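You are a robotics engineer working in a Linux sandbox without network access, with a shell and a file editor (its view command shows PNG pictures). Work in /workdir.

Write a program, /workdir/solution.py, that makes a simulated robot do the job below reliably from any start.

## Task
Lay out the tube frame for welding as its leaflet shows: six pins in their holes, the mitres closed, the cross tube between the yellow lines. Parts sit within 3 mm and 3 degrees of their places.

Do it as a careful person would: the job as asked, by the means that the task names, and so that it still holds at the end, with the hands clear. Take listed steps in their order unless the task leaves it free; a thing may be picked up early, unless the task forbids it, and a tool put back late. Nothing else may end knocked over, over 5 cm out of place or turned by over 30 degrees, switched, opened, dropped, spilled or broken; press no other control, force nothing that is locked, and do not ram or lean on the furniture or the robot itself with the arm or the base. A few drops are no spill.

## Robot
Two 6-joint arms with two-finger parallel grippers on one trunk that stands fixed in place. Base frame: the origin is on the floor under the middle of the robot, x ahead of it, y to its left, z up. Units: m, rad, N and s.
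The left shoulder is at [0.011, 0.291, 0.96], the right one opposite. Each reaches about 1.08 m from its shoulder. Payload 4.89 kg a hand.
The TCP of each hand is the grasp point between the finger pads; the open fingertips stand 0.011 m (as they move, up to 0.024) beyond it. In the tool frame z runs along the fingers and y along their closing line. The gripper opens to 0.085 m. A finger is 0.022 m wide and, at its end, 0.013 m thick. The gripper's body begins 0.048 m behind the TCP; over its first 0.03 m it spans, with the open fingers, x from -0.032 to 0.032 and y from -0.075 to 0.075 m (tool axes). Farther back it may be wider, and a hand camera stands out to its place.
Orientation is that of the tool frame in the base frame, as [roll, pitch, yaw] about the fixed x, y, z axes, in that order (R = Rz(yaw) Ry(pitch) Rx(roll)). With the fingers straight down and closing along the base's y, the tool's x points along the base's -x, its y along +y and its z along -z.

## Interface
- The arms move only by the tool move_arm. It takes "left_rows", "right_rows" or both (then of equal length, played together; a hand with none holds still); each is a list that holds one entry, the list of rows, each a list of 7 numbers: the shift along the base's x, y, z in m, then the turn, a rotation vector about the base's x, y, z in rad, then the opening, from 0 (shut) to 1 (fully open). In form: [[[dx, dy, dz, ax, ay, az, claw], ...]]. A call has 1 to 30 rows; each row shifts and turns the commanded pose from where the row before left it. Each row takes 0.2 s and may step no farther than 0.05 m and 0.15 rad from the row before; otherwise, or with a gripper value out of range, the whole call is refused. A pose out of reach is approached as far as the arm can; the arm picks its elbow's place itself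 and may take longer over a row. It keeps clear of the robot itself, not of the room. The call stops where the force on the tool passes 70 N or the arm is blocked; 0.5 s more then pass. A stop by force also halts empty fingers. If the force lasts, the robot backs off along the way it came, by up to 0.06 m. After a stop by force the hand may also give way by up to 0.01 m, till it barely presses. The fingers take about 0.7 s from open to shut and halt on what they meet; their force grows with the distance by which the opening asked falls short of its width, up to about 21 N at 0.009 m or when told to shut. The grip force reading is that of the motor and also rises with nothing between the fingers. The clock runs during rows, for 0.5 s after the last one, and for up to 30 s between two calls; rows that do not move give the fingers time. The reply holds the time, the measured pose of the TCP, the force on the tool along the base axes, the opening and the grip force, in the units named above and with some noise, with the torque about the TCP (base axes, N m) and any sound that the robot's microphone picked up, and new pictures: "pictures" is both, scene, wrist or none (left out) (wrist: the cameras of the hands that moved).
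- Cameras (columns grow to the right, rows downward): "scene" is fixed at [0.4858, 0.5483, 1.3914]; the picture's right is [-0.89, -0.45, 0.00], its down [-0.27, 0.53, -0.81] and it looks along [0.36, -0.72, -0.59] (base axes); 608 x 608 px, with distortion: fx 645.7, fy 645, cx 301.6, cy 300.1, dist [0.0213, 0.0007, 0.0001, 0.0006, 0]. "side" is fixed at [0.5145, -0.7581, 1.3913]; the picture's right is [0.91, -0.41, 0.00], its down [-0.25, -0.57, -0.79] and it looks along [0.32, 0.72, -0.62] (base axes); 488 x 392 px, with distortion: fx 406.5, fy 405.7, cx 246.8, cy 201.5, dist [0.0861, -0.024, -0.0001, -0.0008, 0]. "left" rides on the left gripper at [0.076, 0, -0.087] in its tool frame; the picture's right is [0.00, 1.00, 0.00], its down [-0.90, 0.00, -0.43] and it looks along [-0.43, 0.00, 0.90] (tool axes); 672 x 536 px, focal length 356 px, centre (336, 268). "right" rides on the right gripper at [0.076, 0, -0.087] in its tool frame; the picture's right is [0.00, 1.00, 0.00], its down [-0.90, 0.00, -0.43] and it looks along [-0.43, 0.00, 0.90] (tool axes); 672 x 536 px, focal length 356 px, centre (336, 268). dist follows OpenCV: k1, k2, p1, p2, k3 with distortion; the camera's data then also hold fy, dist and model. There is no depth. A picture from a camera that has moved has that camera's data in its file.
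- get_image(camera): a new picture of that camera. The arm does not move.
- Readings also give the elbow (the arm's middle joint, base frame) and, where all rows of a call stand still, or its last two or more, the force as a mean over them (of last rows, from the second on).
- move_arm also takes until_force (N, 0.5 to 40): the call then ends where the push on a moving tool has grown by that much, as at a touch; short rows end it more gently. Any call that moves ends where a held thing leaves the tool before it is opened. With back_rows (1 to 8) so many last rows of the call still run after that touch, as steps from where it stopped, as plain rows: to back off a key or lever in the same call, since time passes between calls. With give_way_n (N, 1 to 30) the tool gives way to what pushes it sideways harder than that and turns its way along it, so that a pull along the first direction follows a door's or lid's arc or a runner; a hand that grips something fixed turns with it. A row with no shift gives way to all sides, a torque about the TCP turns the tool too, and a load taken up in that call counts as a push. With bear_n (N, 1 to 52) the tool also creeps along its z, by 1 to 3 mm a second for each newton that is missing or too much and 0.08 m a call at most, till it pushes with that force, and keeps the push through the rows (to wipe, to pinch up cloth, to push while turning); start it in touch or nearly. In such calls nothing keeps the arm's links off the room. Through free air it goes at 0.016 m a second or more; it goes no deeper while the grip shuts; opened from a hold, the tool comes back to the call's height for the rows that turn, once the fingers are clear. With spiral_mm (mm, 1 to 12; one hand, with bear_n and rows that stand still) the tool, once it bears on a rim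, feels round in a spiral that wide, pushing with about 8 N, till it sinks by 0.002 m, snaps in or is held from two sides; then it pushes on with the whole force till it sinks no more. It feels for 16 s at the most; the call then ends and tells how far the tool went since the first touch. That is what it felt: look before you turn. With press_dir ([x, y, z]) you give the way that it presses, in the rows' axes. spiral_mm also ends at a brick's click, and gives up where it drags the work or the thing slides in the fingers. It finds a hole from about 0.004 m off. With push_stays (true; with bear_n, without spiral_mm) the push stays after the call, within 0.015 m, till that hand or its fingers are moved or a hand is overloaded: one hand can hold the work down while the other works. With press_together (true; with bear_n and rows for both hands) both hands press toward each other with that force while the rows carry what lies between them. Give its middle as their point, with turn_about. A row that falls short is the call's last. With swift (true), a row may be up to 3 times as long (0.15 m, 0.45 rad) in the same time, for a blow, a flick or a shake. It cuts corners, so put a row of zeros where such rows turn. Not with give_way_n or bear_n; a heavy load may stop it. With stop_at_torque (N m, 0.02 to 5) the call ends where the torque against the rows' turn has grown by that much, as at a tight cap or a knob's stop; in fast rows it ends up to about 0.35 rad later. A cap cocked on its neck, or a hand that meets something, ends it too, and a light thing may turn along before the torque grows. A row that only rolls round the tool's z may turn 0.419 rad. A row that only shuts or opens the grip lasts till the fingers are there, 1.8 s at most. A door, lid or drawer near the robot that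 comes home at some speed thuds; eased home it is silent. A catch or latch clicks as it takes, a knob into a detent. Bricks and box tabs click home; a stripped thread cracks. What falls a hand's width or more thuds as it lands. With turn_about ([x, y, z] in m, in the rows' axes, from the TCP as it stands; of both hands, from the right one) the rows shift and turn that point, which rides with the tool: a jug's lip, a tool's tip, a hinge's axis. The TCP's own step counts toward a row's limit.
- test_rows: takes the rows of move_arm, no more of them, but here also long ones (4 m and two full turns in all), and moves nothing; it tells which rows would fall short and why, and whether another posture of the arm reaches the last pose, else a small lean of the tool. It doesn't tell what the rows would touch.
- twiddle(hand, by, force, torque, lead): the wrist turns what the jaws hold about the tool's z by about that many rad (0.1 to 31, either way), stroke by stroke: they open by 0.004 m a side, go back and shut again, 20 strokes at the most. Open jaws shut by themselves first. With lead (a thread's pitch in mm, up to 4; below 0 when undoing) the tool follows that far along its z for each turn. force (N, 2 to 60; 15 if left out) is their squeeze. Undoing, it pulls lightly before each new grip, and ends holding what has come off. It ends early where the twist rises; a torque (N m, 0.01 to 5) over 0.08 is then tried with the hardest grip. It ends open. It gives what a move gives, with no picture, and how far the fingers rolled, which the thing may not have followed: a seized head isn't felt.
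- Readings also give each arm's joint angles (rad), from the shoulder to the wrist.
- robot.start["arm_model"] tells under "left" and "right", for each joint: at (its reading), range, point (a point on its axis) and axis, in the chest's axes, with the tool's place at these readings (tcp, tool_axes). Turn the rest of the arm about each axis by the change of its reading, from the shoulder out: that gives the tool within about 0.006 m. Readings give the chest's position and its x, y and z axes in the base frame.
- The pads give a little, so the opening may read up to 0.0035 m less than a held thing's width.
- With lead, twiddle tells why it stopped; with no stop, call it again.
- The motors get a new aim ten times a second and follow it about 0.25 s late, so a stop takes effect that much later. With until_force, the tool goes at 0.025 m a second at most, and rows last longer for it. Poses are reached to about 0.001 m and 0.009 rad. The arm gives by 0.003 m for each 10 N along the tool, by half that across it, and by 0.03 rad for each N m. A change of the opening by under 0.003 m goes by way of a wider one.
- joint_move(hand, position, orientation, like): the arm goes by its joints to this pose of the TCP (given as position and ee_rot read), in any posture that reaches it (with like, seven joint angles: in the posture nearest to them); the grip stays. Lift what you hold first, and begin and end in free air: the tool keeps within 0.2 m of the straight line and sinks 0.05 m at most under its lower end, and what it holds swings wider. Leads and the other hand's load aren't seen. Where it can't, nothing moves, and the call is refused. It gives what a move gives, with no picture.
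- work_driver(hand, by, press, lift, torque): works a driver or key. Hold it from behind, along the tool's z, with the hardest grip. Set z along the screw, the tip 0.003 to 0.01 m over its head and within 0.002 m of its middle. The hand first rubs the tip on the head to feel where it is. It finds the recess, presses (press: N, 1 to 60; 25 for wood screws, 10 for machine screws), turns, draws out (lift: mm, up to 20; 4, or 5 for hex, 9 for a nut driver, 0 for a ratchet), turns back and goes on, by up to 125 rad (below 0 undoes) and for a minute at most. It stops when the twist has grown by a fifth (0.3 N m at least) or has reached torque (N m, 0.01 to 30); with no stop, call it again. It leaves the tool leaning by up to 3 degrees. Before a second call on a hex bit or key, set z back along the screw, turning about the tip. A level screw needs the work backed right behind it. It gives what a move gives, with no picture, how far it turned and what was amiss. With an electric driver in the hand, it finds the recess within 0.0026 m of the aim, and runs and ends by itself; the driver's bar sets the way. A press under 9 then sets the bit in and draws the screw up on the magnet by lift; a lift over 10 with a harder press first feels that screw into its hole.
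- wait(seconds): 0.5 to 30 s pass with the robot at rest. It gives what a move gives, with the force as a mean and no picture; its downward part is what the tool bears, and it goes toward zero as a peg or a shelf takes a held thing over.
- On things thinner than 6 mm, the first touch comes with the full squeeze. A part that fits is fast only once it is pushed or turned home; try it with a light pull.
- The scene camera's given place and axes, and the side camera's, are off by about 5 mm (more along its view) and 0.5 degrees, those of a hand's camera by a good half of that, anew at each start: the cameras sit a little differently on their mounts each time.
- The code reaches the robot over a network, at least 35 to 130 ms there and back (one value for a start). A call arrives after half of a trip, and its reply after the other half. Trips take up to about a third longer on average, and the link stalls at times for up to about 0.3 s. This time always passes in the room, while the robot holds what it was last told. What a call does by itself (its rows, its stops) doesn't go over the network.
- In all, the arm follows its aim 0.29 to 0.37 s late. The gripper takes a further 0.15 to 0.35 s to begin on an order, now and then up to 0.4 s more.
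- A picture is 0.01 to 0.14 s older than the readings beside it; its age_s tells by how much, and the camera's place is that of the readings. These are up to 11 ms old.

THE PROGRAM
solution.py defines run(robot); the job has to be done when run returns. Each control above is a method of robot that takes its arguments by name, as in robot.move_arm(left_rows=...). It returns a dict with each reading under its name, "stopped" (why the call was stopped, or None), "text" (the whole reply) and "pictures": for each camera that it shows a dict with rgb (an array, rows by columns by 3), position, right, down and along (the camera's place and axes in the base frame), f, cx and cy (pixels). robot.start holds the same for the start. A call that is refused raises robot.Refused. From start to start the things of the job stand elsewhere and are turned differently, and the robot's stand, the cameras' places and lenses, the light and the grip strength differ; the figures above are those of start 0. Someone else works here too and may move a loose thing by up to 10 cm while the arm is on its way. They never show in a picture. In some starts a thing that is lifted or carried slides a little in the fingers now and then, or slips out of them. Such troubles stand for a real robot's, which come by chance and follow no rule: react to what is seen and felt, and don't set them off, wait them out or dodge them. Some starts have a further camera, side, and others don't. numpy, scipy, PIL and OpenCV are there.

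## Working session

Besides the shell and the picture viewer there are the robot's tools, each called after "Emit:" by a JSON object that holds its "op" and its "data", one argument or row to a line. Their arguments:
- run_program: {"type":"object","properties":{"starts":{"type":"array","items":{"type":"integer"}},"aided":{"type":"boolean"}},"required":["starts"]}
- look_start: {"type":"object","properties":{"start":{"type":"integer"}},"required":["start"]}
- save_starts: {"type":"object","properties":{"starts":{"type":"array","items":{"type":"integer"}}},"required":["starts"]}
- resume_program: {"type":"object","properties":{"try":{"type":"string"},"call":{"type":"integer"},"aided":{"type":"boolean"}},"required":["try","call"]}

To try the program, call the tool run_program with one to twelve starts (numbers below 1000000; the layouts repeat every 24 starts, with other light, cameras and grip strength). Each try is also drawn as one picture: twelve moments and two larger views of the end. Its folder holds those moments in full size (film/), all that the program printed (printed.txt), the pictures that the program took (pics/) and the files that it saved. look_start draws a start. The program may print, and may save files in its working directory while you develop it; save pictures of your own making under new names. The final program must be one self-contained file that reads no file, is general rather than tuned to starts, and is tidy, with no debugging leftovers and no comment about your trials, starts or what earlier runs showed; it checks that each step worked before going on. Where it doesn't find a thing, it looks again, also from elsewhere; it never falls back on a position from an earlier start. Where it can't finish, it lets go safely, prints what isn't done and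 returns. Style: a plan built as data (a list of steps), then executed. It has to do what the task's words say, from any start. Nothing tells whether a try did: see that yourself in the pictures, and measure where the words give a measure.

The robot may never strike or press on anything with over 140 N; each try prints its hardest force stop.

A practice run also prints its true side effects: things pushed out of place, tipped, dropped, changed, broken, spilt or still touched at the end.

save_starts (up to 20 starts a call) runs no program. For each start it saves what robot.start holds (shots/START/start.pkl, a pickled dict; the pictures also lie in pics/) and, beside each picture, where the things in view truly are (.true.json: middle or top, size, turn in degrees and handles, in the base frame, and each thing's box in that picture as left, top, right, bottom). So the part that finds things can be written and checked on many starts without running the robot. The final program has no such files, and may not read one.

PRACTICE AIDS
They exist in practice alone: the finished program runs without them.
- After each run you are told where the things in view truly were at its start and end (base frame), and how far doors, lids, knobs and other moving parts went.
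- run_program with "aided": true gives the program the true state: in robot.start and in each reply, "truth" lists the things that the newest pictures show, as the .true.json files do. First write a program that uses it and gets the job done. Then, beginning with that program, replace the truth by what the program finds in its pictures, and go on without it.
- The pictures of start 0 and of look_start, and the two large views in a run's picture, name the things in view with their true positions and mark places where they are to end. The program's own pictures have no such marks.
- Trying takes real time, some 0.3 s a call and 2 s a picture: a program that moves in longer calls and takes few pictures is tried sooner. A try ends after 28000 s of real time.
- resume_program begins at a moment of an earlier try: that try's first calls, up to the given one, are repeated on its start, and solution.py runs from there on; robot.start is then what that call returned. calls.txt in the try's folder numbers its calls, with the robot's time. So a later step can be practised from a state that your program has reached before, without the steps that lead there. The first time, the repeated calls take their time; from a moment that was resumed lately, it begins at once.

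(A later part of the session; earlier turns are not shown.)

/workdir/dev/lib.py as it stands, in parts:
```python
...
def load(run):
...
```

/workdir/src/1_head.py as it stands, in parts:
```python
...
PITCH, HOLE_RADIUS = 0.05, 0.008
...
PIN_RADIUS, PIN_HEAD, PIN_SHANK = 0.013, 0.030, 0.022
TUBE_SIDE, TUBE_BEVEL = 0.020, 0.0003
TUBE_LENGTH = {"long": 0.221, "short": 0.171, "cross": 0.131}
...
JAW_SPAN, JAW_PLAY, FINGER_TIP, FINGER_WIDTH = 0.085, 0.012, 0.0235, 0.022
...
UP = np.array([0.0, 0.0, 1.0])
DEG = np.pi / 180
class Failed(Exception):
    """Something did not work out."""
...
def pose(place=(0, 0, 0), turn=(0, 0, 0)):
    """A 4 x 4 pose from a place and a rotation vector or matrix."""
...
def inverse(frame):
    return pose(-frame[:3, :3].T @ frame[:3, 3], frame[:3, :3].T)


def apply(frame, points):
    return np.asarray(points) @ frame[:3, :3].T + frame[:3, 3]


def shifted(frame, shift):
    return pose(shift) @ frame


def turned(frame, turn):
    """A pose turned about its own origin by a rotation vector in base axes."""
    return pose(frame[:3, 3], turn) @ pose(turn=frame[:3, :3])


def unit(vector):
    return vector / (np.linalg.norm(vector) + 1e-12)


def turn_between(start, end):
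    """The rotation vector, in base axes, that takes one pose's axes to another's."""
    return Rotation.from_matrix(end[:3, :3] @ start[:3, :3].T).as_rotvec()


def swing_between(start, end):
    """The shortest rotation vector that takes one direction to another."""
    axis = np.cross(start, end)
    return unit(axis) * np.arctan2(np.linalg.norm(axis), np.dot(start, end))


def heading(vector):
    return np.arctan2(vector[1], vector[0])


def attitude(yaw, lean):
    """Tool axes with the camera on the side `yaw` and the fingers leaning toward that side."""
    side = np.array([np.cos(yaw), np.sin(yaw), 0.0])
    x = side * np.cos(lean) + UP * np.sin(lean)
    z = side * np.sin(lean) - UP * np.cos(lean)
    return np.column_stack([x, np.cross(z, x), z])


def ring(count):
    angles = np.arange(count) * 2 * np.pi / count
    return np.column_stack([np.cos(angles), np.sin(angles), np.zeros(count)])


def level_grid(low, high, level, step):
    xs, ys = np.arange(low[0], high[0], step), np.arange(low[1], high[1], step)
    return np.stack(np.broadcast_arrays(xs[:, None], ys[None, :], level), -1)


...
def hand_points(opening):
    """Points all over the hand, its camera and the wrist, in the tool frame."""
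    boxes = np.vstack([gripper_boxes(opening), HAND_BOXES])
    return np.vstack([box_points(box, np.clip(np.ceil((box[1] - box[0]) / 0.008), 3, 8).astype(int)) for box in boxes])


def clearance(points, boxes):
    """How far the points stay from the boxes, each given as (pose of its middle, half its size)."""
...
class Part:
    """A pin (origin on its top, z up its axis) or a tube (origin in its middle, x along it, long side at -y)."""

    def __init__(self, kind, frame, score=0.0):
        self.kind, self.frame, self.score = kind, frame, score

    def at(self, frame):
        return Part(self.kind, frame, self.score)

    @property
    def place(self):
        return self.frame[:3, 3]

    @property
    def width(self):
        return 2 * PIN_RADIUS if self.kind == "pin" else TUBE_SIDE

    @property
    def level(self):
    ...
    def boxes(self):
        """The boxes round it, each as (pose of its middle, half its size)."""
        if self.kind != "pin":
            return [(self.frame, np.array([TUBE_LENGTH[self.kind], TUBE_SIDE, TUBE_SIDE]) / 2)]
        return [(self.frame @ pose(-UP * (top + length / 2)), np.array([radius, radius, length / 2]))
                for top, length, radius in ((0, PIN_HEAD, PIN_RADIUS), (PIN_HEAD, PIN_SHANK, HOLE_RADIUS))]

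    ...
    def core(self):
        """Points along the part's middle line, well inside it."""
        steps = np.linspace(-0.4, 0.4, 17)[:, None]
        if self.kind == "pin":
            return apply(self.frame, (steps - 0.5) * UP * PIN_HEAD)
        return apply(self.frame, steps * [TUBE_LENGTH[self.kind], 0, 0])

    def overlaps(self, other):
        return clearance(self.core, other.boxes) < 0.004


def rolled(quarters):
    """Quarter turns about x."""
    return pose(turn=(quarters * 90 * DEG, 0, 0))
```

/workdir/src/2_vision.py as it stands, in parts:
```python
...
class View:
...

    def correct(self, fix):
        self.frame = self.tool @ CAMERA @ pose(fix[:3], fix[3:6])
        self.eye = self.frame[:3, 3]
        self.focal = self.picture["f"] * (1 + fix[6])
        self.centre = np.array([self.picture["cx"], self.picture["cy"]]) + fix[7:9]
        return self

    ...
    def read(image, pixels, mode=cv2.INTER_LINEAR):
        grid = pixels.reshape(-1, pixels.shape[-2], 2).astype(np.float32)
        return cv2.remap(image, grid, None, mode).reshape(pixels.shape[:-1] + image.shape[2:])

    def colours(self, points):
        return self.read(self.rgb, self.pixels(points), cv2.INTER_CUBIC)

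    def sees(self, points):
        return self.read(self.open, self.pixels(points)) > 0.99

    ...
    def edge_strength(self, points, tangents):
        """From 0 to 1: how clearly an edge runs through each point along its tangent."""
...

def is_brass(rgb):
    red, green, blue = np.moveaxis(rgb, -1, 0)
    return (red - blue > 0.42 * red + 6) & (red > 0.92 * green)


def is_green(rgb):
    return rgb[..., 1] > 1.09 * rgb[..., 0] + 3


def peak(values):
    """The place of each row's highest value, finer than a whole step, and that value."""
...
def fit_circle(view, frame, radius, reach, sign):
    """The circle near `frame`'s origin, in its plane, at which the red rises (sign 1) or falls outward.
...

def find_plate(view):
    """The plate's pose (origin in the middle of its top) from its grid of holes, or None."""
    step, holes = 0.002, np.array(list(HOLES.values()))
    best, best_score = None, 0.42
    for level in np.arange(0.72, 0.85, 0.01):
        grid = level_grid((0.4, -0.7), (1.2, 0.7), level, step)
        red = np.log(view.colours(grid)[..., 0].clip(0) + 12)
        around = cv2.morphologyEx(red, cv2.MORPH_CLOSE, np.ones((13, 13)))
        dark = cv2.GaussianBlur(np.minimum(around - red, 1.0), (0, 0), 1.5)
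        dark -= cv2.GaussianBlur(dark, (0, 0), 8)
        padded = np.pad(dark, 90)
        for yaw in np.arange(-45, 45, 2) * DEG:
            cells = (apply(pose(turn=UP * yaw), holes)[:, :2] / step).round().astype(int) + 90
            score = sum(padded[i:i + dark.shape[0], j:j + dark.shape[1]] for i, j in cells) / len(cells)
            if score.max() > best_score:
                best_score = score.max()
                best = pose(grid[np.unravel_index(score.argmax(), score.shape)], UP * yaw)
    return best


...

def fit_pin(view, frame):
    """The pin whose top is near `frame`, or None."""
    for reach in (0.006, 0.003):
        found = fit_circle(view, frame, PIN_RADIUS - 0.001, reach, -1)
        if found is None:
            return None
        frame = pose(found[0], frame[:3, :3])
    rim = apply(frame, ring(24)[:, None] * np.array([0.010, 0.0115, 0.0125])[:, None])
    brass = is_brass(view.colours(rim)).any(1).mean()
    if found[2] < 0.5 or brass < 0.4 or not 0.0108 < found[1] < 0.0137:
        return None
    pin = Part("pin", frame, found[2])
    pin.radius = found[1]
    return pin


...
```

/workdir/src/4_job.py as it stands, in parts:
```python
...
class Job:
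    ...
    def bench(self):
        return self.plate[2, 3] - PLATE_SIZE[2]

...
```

```bash
cd /workdir && python3 - <<'E'
s=open('src/1_head.py').read()
a=s.index("    @property\n    def core(self):"); b=s.index("def rolled(quarters)")
s=s[:a]+'''    def overlaps(self, other):
        """Whether two sightings take up the same room."""
        if (self.kind == "pin") != (other.kind == "pin"):
            return False
        middle, half = self.boxes[0]
        reach = 0 if self.kind == "pin" else 0.66 * half[0]
        return clearance(apply(middle, np.outer(np.linspace(-reach, reach, 15), [1, 0, 0])), other.boxes) < 0.007


'''+s[b:]
open('src/1_head.py','w').write(s)

s=open('dev/old/src_v1/2_vision.py').read()
head=s[:s.index("def level_grid")]
mid=s[s.index("def is_brass"):s.index("def fit_pin(")]
head=head.replace('''    def correct(self, fix):''','''    @functools.cached_property
    def brass(self):
        mask = is_brass(cv2.GaussianBlur(self.rgb, (0, 0), 0.8)).astype(np.uint8)
        mask = cv2.morphologyEx(mask, cv2.MORPH_CLOSE, cv2.getStructuringElement(cv2.MORPH_ELLIPSE, (7, 7)))
        return ndimage.binary_fill_holes(mask) * self.open

    def scale(self, point):
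        """Pixels to the metre at a point."""
        return self.focal / max((point - self.eye) @ self.frame[:3, 2], 0.05)

    def correct(self, fix):''')
mid=mid.replace("def find_plate(view):","# ---- the plate\n\ndef find_plate(view):")
rest='''# ---- pins

def fit_top(view, frame):
    """The pin whose round top is near `frame`, or None."""
    for reach in (0.006, 0.003):
        found = fit_circle(view, frame, PIN_RADIUS - 0.001, reach, -1)
        if found is None:
            return None
        middle, radius, share = found
        frame = pose(middle, frame[:3, :3])
    rim = apply(frame, ring(24)[:, None] * np.array([0.010, 0.0115, 0.0125])[:, None])
    brass = is_brass(view.colours(rim)).any(1).mean()
    return Part("pin", frame, share) if share > 0.45 and brass > 0.3 and 0.0105 < radius < 0.0139 else None


def fit_upright_pin(views, frame):
    """The upright pin near `frame` on which the views agree, or None."""
    pins = [pin for pin in (fit_top(view, frame) for view in views) if pin]
    if len(pins) < min(len(views), 2):
        return None
    places = np.array([pin.place for pin in pins])
    middle = np.median(places, 0)
    agreed = np.linalg.norm(places - middle, axis=1) < 0.002
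    return Part("pin", pose(middle), agreed.mean()) if agreed.sum() >= min(len(views), 2) else None


def find_upright_pins(views, level):
    """The upright pins with their tops at this height."""
    pins = []
    for view in views:
        scale = view.focal / (view.eye[2] - level)
        bright = cv2.GaussianBlur(view.rgb[..., 0] * view.brass, (0, 0), 0.007 * scale)
        tops = (bright == ndimage.maximum_filter(bright, int(0.025 * scale))) & (bright > 50)
        guesses = [fit_top(view, pose(view.points([column, row], level))) for row, column in np.argwhere(tops)]
        pins += [fit_upright_pin(views, guess.frame) for guess in guesses if guess]
    return [pin for pin in pins if pin]


def draw_pin(canvas, pixels):
    """Fill the outline of a pin, from the pixels of its corners."""
    top, shoulder, tip = pixels.reshape(3, -1, 2)
    neck = shoulder.mean(0) + (shoulder - shoulder.mean(0)) * HOLE_RADIUS / PIN_RADIUS
    for rims in ((top, shoulder), (neck, tip)):
        hull = cv2.convexHull((np.vstack(rims) * 16).astype(np.int32))
        cv2.fillConvexPoly(canvas, hull, 1, shift=4)
    return canvas


def outline_matcher(views, near, others):
    """A function that tells, from 0 to 1, how well a pin's outline matches the brass near a place."""
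    size, windows = 160, []
    for view in views:
        zoom = size / (0.1 * view.scale(near))
        corner = view.pixels(near) - size / 2 / zoom
        grid = corner + np.stack(np.meshgrid(np.arange(size), np.arange(size)), -1) / zoom
        free = view.read(view.open, grid) > 0.5
        for other in others:
            free &= draw_pin(np.zeros((size, size), np.uint8), (view.pixels(other.corners) - corner) * zoom) == 0
        brass = cv2.morphologyEx(view.read(view.brass, grid) * free, cv2.MORPH_OPEN, np.ones((8, 8)))
        windows.append((view, corner, zoom, free, brass))

    def match(pin):
        both = either = 1e-6
        for view, corner, zoom, free, brass in windows:
            inside = draw_pin(np.zeros((size, size), np.uint8), (view.pixels(pin.corners) - corner) * zoom) & free
            shared = brass[inside > 0].sum()
            both, either = both + shared, either + inside.sum() + brass.sum() - shared
        return both / either

    return match


def fit_outline(views, pin, moves, others):
    """Fit a pin's outline. `moves` lists the ways in which its head may shift and turn, in base axes."""
    head = pin.frame @ pose(-UP * PIN_HEAD / 2)
    match = outline_matcher(views, head[:3, 3] - 0.005 * head[:3, 2], others)

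    def moved(x):
        change = x @ moves * np.repeat([0.003, 0.15], 3)
        return pin.at(turned(shifted(head, change[:3]), change[3:]) @ pose(UP * PIN_HEAD / 2))

    x = np.zeros(len(moves))
    for size in (1, -0.4):
        simplex = x + size * np.eye(len(x) + 1, len(x), -1)
        x = minimize(lambda x: -match(moved(x)), x, method="Nelder-Mead",
                     options={"initial_simplex": simplex, "xatol": 0.03, "fatol": 1e-3}).x
    return Part("pin", moved(x).frame, match(moved(x)))


def fit_fallen_pin(views, pin, others):
    """A pin in any attitude near where it was thought to be, or None. One view cannot tell height and tilt."""
    across = unit(np.cross(UP, pin.frame[:3, 2]))
    moves = np.eye(6)[[0, 1, 5]]
    if len(views) > 1:
        moves = np.vstack([moves, np.eye(6)[2], np.r_[0, 0, 0, across]])
    found = fit_outline(views, pin, moves, others)
    return found if found.score > 0.55 else None


def find_fallen_pins(views, spot, bench, others):
    """The pins, besides the known ones, that lie or stand in any way within 0.3 m of a spot."""
    grid = np.stack([level_grid(spot - 0.3, spot + 0.3, level, 0.005) for level in bench + np.arange(0.01, 0.11, 0.005)])
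    soft = [view.read(cv2.GaussianBlur(view.brass, (0, 0), 0.007 * view.scale(spot)), view.pixels(grid)) for view in views]
    brass = np.sort(soft, 0)
    brass = 0.8 * brass[-2] + 0.2 * brass[0]
    pins = []
    for place in grid[(brass == ndimage.maximum_filter(brass, 7)) & (brass > 0.5)]:
        if any(np.linalg.norm(place - other.boxes[0][0][:3, 3]) < 0.022 for other in others + pins):
            continue
        match = outline_matcher(views, place, others)
        guesses = [Part("pin", pose(place, attitude(yaw * DEG, lean * DEG)) @ pose(UP * 0.017))
                   for lean in (3, 30, 60, 90, 120, 150, 177) for yaw in range(0, 360, 20)]
        fitted = [fit_fallen_pin(views, guess, others) for guess in sorted(guesses, key=match)[-3:]]
        pins += sorted(filter(None, fitted), key=lambda pin: pin.score)[-1:]
    return pins


# ---- tubes

@functools.lru_cache(maxsize=None)
def tube_outline(kind, roll, spacing):
    """Points round a tube's uppermost face, the same points on the face underneath, their tangents,
    and the number of their edge (0 and 2: the sides; 1 and 3: the ends), all in the tube's frame."""
    half, slant = TUBE_SIDE / 2 - TUBE_BEVEL, 0 if kind == "cross" else 1
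    middle = TUBE_LENGTH[kind] / 2 - slant * TUBE_SIDE / 2 - 1.6 * TUBE_BEVEL * np.hypot(1, slant)
    faces = []
    for z in (TUBE_SIDE / 2, -TUBE_SIDE / 2):
        corners = apply(rolled(roll), [(-1, -half, z), (1, -half, z), (1, half, z), (-1, half, z)])
        corners[:, 0] *= middle - slant * corners[:, 1]
        faces.append(corners)
    starts, ways = np.array(faces), np.roll(faces, -1, 1) - faces
    lengths = np.linalg.norm(ways[0], axis=1)
    steps = [np.linspace(0.003, length - 0.003, max(int(length / spacing), 8)) / length for length in lengths]
    edges = np.concatenate([np.full(len(shares), edge) for edge, shares in enumerate(steps)])
    top, foot = starts[:, edges] + np.concatenate(steps)[:, None] * ways[:, edges]
    return top, foot, (ways[0] / lengths[:, None])[edges], edges


def tube_edges(views, tube, shifts):
    """For each shift of a tube: how clearly each of its four edges shows (nan if hidden),
    and how much of its top looks like plain steel."""
    top, foot, tangents, edges = tube_outline(tube.kind, tube.roll, 0.010)
    middle = (top[edges == 0] + top[edges == 2][::-1][:1]) / 2
    middle[:, 0] = 0.8 * top[edges == 0, 0]
    top, foot, middle = (apply(tube.frame, points) + shifts[:, None] for points in (top, foot, middle))
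    tangents = tangents @ tube.frame[:3, :3].T
    outward = np.cross(tangents, (tube.frame @ rolled(tube.roll))[:3, 2])
    groups = np.eye(4)[edges]
    sums, counts, steel, looked = 0, 0, 0, 1e-6
    for view in views:
        upper, lower = view.edge_strength(top, tangents), view.edge_strength(foot, tangents)
        facing = (outward * (view.eye - top)).sum(-1) > 0
        strength = np.where(facing, 0.65 * np.maximum(upper, lower) + 0.35 * np.minimum(upper, lower), upper)
        seen = view.sees(top)
        sums, counts = sums + (strength * seen) @ groups, counts + seen @ groups
        colour, seen = view.colours(middle), view.sees(middle)
        plain = is_steel(colour) * (1 - view.edge_strength(middle, tube.frame[:3, 0]) ** 2)
        steel, looked = steel + (plain * seen).sum(1), looked + seen.sum(1)
    needed = np.where([1, 0, 1, 0], 0.7 * groups.sum(0) * (len(views) > 1), 0) + 4
    return np.where(counts >= needed, sums / np.maximum(counts, 1), np.nan), steel / looked


def tube_score(views, tube, shifts=np.zeros((1, 3)), ends=2):
    """From 0 to 1: how well a tube matches at each shift. So many ends must be in sight; with 0, none counts."""
    edges, steel = tube_edges(views, tube, shifts)
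    enough = np.isfinite(edges[:, [0, 2]]).all(1) & (np.isfinite(edges[:, [1, 3]]).sum(1) >= ends)
    edges = np.where(enough[:, None], edges, 0)[:, ::1 if ends else 2]
    return steel * (np.nanmean(edges, 1) + np.nanmin(edges, 1)) / 2


def fit_tube(views, tube, free, reaches=(4, 2.5, 1.5), ends=1):
    """Fit the edges of a tube's uppermost face, looking so many pixels aside in each round.

    `free` lists which of the shifts (0 to 2) and turns (3 to 5) in that face's axes may change."""
    points, _, tangents, edges = tube_outline(tube.kind, tube.roll, 0.004)
    frame, free, roll = tube.frame, list(free), rolled(tube.roll)

    def moved(x):
        change = np.zeros(6)
        change[free] = x
        return frame @ roll @ pose(change[:3], change[3:]) @ roll.T

    for reach in reaches:
        steps, found = np.arange(-reach - 1, reach + 1.01, 0.25), []
        for view in views:
            pixels, normals = view.across(apply(frame, points), tangents @ frame[:3, :3].T)
            profile = view.read(view.rgb, pixels[:, None] + steps[:, None] * normals[:, None], cv2.INTER_CUBIC)
            slope = np.linalg.norm(ndimage.gaussian_filter1d(profile, 2.5, axis=1, order=1), axis=-1)
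            index, height = peak(slope * np.exp(-0.5 * (steps / (1.5 * reach)) ** 2))
            good = (height > 0.6) & view.sees(apply(frame, points))
            edge = pixels + (steps[0] + 0.25 * index)[:, None] * normals
            found.append((view, good, edge[good], normals[good]))

        def misses(x):
            there = apply(moved(x), points)
            rows = [((view.pixels(there[good]) - edge) * normals).sum(1) * np.where(edges[good] % 2, 1.5, 1)
                    for view, good, edge, normals in found]
            return np.concatenate(rows + [x * 20])

        frame = moved(least_squares(misses, np.zeros(len(free)), loss="cauchy", f_scale=reach / 3, x_scale=1e-3).x)
    return Part(tube.kind, frame, tube_score(views, tube.at(frame), ends=ends)[0])


def straight_edges(view):
    """The ends, in pixels, of the long straight edges in a view."""
    detector = cv2.createLineSegmentDetector()
    found = [detector.detect(image.clip(0, 255).astype(np.uint8))[0]
             for image in (view.rgb[..., 0], 128 + 3 * (view.rgb[..., 0] - view.rgb[..., 1]))]
    lines = np.vstack([lines.reshape(-1, 2, 2) for lines in found if lines is not None] or [np.zeros((0, 2, 2))])
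    lines = lines[np.linalg.norm(lines[:, 1] - lines[:, 0], axis=1) > 28]
    return [line for line in lines if view.read(view.open, line.mean(0)[None]).min() > 0.99]


def level_lines(views, level):
    """The straight edges of the views, taken to lie at one height."""
    return [view.points(line, level) for view in views for line in straight_edges(view)]


def sloping_lines(views, levels):
    """The straight edges of the views, with their ends at the heights at which the other views show them too."""
    shares, lines = np.linspace(0.05, 0.95, 8)[:, None], []
    for view in views:
        for line in straight_edges(view):
            ends = np.array([view.points(line, level) for level in levels])
            starts, ways = ends[:, None, None, 0], ends[None, :, None, 1] - ends[:, None, None, 0]
            points = starts + shares * ways
            others = [other for other in views if other is not view]
            strength = sum(other.edge_strength(points, 10 * ways).sum(-1) for other in others)
            strength /= np.maximum(sum(other.sees(points).sum(-1) for other in others), len(shares))
            strength *= np.abs(ways[..., 0, 2]) < 0.6 * np.linalg.norm(ways[..., 0, :], axis=-1)
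            tops = np.argwhere((strength == ndimage.maximum_filter(strength, 5)) & (strength > 0.55))
            lines += [(ends[i, 0], ends[j, 1]) for i, j in sorted(tops, key=lambda top: strength[tuple(top)])[-4:]]
    return lines


def strips(views, lines, known):
    """The likeliest poses for a piece of a further tube that has one of these lines as an upper edge."""
    pieces = []
    for start, end in lines:
        along = unit(end - start)
        across = unit(np.cross(UP, along))
        axes = np.column_stack([along, across, np.cross(along, across)])
        for side in (-1, 1):
            piece = Part("cross", pose((start + end) / 2, axes) @ pose(np.array([0, side, -1]) * TUBE_SIDE / 2))
            middle = apply(piece.frame, np.outer([-1, 0, 1], [0.01, 0, 0]) + UP * TUBE_SIDE / 2)
            if any(is_steel(view.colours(middle)).all() for view in views):
                piece.score = tube_score(views, piece, np.outer([-0.04, 0, 0.04], along), ends=0).max()
                pieces.append(piece)
    best = []
    for piece in sorted(pieces, key=lambda piece: -piece.score):
        ends = apply(piece.frame, [(-0.03, 0, 0), (0.03, 0, 0)])
        repeats = any(np.abs(apply(inverse(other.frame), ends)[:, 1:]).max() < 0.003
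                      and np.linalg.norm(other.place - piece.place) < 0.12 for other in best + known)
        if piece.score > 0.45 and not repeats and len(best) < 40:
            best.append(piece)
    return best


def find_tubes(views, pieces, kinds, rolls, free):
    """The tubes of these kinds that run through the pieces, lying rolled by one of so many quarter turns."""
    slides, guesses = np.arange(-0.11, 0.11, 0.0015), []
    for piece, kind in itertools.product(pieces, kinds):
        shifts = np.outer(slides, piece.frame[:3, 0])
        for roll in rolls if kind != "cross" else (0,):
            tube = Part(kind, piece.frame @ (pose(turn=UP * np.pi) if roll == 2 else rolled(-roll)))
            score = tube_score(views, tube, shifts)
            guesses.append(Part(kind, shifted(tube.frame, shifts[score.argmax()]), score.max()))
    guesses = sorted(guesses, key=lambda tube: -tube.score)[:20]
    tubes = [fit_tube(views, guess, free, ends=2) for guess in guesses if guess.score > 0.35]
    return [tube for tube in tubes if tube.score > 0.58]

'''
mid=mid.replace('''def is_green(rgb):
    return rgb[..., 1] > 1.09 * rgb[..., 0] + 3
''','''def is_steel(rgb):
    return (rgb[..., 1] < 1.09 * rgb[..., 0] + 3) & (rgb.max(-1) > 45) & ~is_brass(rgb)
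''')
open('src/2_vision.py','w').write(head+mid+rest)
E
cat > src/3_arm.py <<'E'

# ---------------------------------------------------------------- the arm

class Hand:
    """The right hand: what it can reach, its newest reading, and `load`, the part that it holds, in its own frame."""

    def __init__(self, robot):
        self.robot = robot
        model = robot.start["arm_model"]["right"]
        pivots, axes = np.array(model["point"]), np.array(model["axis"])
        flat = pivots - np.outer(pivots @ axes[1], axes[1])
        self.shoulder = pivots[0] + robot.start["chest position"]
        self.upper_arm, self.forearm = np.linalg.norm(flat[3:5] - flat[[1, 3]], axis=1)
        self.wrist_offset = (pivots[6] - pivots[0]) @ axes[1]
        self.wrist_link = (pivots[4] - pivots[6]) @ axes[5]
        self.hand_length = (model["tcp"] - pivots[4]) @ axes[6]
        self.roll_limit = model["range"][6][1]
        self.claw, self.load = 1.0, None
        self.floor = 0.85
        self.note(robot.start)

    def note(self, reading):
        self.reading, self.opening = reading, reading["right_opening"]
        self.tool = pose(reading["right_position"], Rotation.from_euler("xyz", reading["right_ee_rot"]).as_matrix())

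    @property
    def held(self):
        """The load, in the base frame."""
        return self.load.at(self.tool @ self.load.frame)

    def hold(self, part):
        self.load = part.at(inverse(self.tool) @ part.frame)

    # ---- reach

    def joints(self, frame):
        """For a pose: the shoulder's turn, the elbow's bend, the wrist's roll and the height of the wrist's joints."""
        wrist = frame[:3, 3] - self.hand_length * frame[:3, 2] - self.shoulder
        turn = heading(wrist) - np.arcsin(self.wrist_offset / np.hypot(*wrist[:2]))
        side = np.array([-np.sin(turn), np.cos(turn), 0])
        link = unit(np.cross(frame[:3, 2], side))
        inner = wrist - self.wrist_offset * side - self.wrist_link * link
        bend = (inner @ inner - self.upper_arm ** 2 - self.forearm ** 2) / (2 * self.upper_arm * self.forearm)
        roll = np.arctan2(link @ frame[:3, 1], -link @ frame[:3, 0])
        return turn, np.arccos(min(bend, 1)), roll, self.shoulder[2] + min(wrist[2], inner[2])

    def reaches(self, frame):
        _, elbow, roll, height = self.joints(frame)
        square = abs(frame[:3, 2] @ np.cross(UP, unit(frame[:3, 3] - self.shoulder))) < 0.9
        return elbow > 0.36 and abs(roll) < self.roll_limit - 0.04 and height > self.floor - 0.035 and square

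    def aloft(self, frame):
        """The pose, raised till the hand and its load are above all that lies on the bench."""
        points = hand_points(JAW_SPAN / 2)
        if self.load:
            points = np.vstack([points, self.load.corners])
        lowest = min(apply(frame, points)[:, 2].min(), frame[2, 3] - 0.05)
        return shifted(frame, UP * max(self.floor - lowest, 0))

    def line_to(self, start, end):
        """Poses along the straight way, with the wrist rolling the way round that it can."""
        (turn0, _, roll0, _), (turn1, _, roll1, _) = self.joints(start), self.joints(end)
        shift, swing = end[:3, 3] - start[:3, 3], swing_between(start[:3, 2], end[:3, 2])
        twist = abs(roll1 - roll0 - turn1 + turn0)
        stride = 0.025 if self.load else 0.04
        count = int(max(np.linalg.norm(shift) / stride, np.hypot(np.linalg.norm(swing), twist) / 0.12)) + 1
        frames = []
        for share in np.arange(1, count) / count:
            frame = turned(shifted(start, shift * share), swing * share)
            frames.append(frame @ pose(turn=UP * (roll0 + (roll1 - roll0) * share - self.joints(frame)[2])))
        return frames + [end]

    # ---- moves

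    def play(self, frames, rest=2, picture=False, **options):
        """Move through the poses, setting out from the measured one. Gives whether a touch ended the move."""
        rows = []
        for start, end in zip([self.tool] + frames, frames):
            step = np.r_[end[:3, 3] - start[:3, 3], turn_between(start, end)]
            count = int(max(np.linalg.norm(step[:3]) / 0.049, np.linalg.norm(step[3:]) / 0.149)) + 1
            rows += [[*(step / count).tolist(), self.claw]] * count
        rows += [[0.0] * 6 + [self.claw]] * rest
        for first in range(0, len(rows), 30):
            wanted = "wrist" if picture and first + 30 >= len(rows) else "none"
            self.note(self.robot.move_arm(right_rows=[rows[first:first + 30]], pictures=wanted, **options))
            stop = self.reading["stopped"]
            if self.load and (self.opening < self.load.width - 0.005 or "left the tool" in (stop or "")):
                self.load = None
                raise Failed("the part slipped out of the fingers")
            if stop and "until_force" not in options:
                raise Failed(f"the arm {stop}")
            if stop:
                return True
        return False

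    def travel(self, end, picture=False):
        """Go up and across through free air, to this pose or to the lowest safe one above it."""
        start, end = self.aloft(self.tool), self.aloft(end)
        rise = [start, start] if start[2, 3] > self.tool[2, 3] + 0.005 else []
        self.play(rise + [self.aloft(frame) for frame in self.line_to(start, end)], picture=picture)
        if np.linalg.norm((end - self.tool)[:3, 3]) > 0.02 or np.linalg.norm(turn_between(self.tool, end)) > 0.1:
            raise Failed("the arm did not get where it was sent")

    def steer(self, end, force, step=0.005):
        """Go straight to a pose in short moves, each aimed anew. Gives whether a touch of this force came first."""
        way = end[:3, 3] - self.tool[:3, 3]
        count = max(round(np.linalg.norm(way) / step), 1)
        return any(self.play([shifted(end, -way * left / count)], until_force=force) for left in range(count)[::-1])

    def settle(self, end, tolerance):
        """Correct the pose till it is over `end` within the tolerance, which grows with each try."""
        for tries in range(8):
            miss = max(np.abs((end - self.tool)[:2, 3]).max(), 0.1 * abs(turn_between(self.tool, end)[2]))
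            if miss < tolerance * (1 + 0.2 * tries):
                return
            self.play([shifted(end, UP * 0.0015), end])

    def set_jaws(self, width, picture=False):
        self.claw = min(width / JAW_SPAN, 1.0)
        self.play([], rest=5, picture=picture)

    def park_other(self):
        """Take the left hand out of the way, to the side."""
        shift = np.array([0.42, 0.45, 1.10]) - self.robot.start["left_position"]
        count = int(np.linalg.norm(shift) / 0.045) + 1
        self.robot.move_arm(left_rows=[[[*(shift / count).tolist(), 0, 0, 0, 1]] * count])


def backed(tool, distance):
    """The pose that far out of a grip: upward, as nearly as the fingers' faces allow."""
    return shifted(tool, distance * unit(UP - tool[2, 1] * tool[:3, 1]))

E
```

```text
(no output)
```

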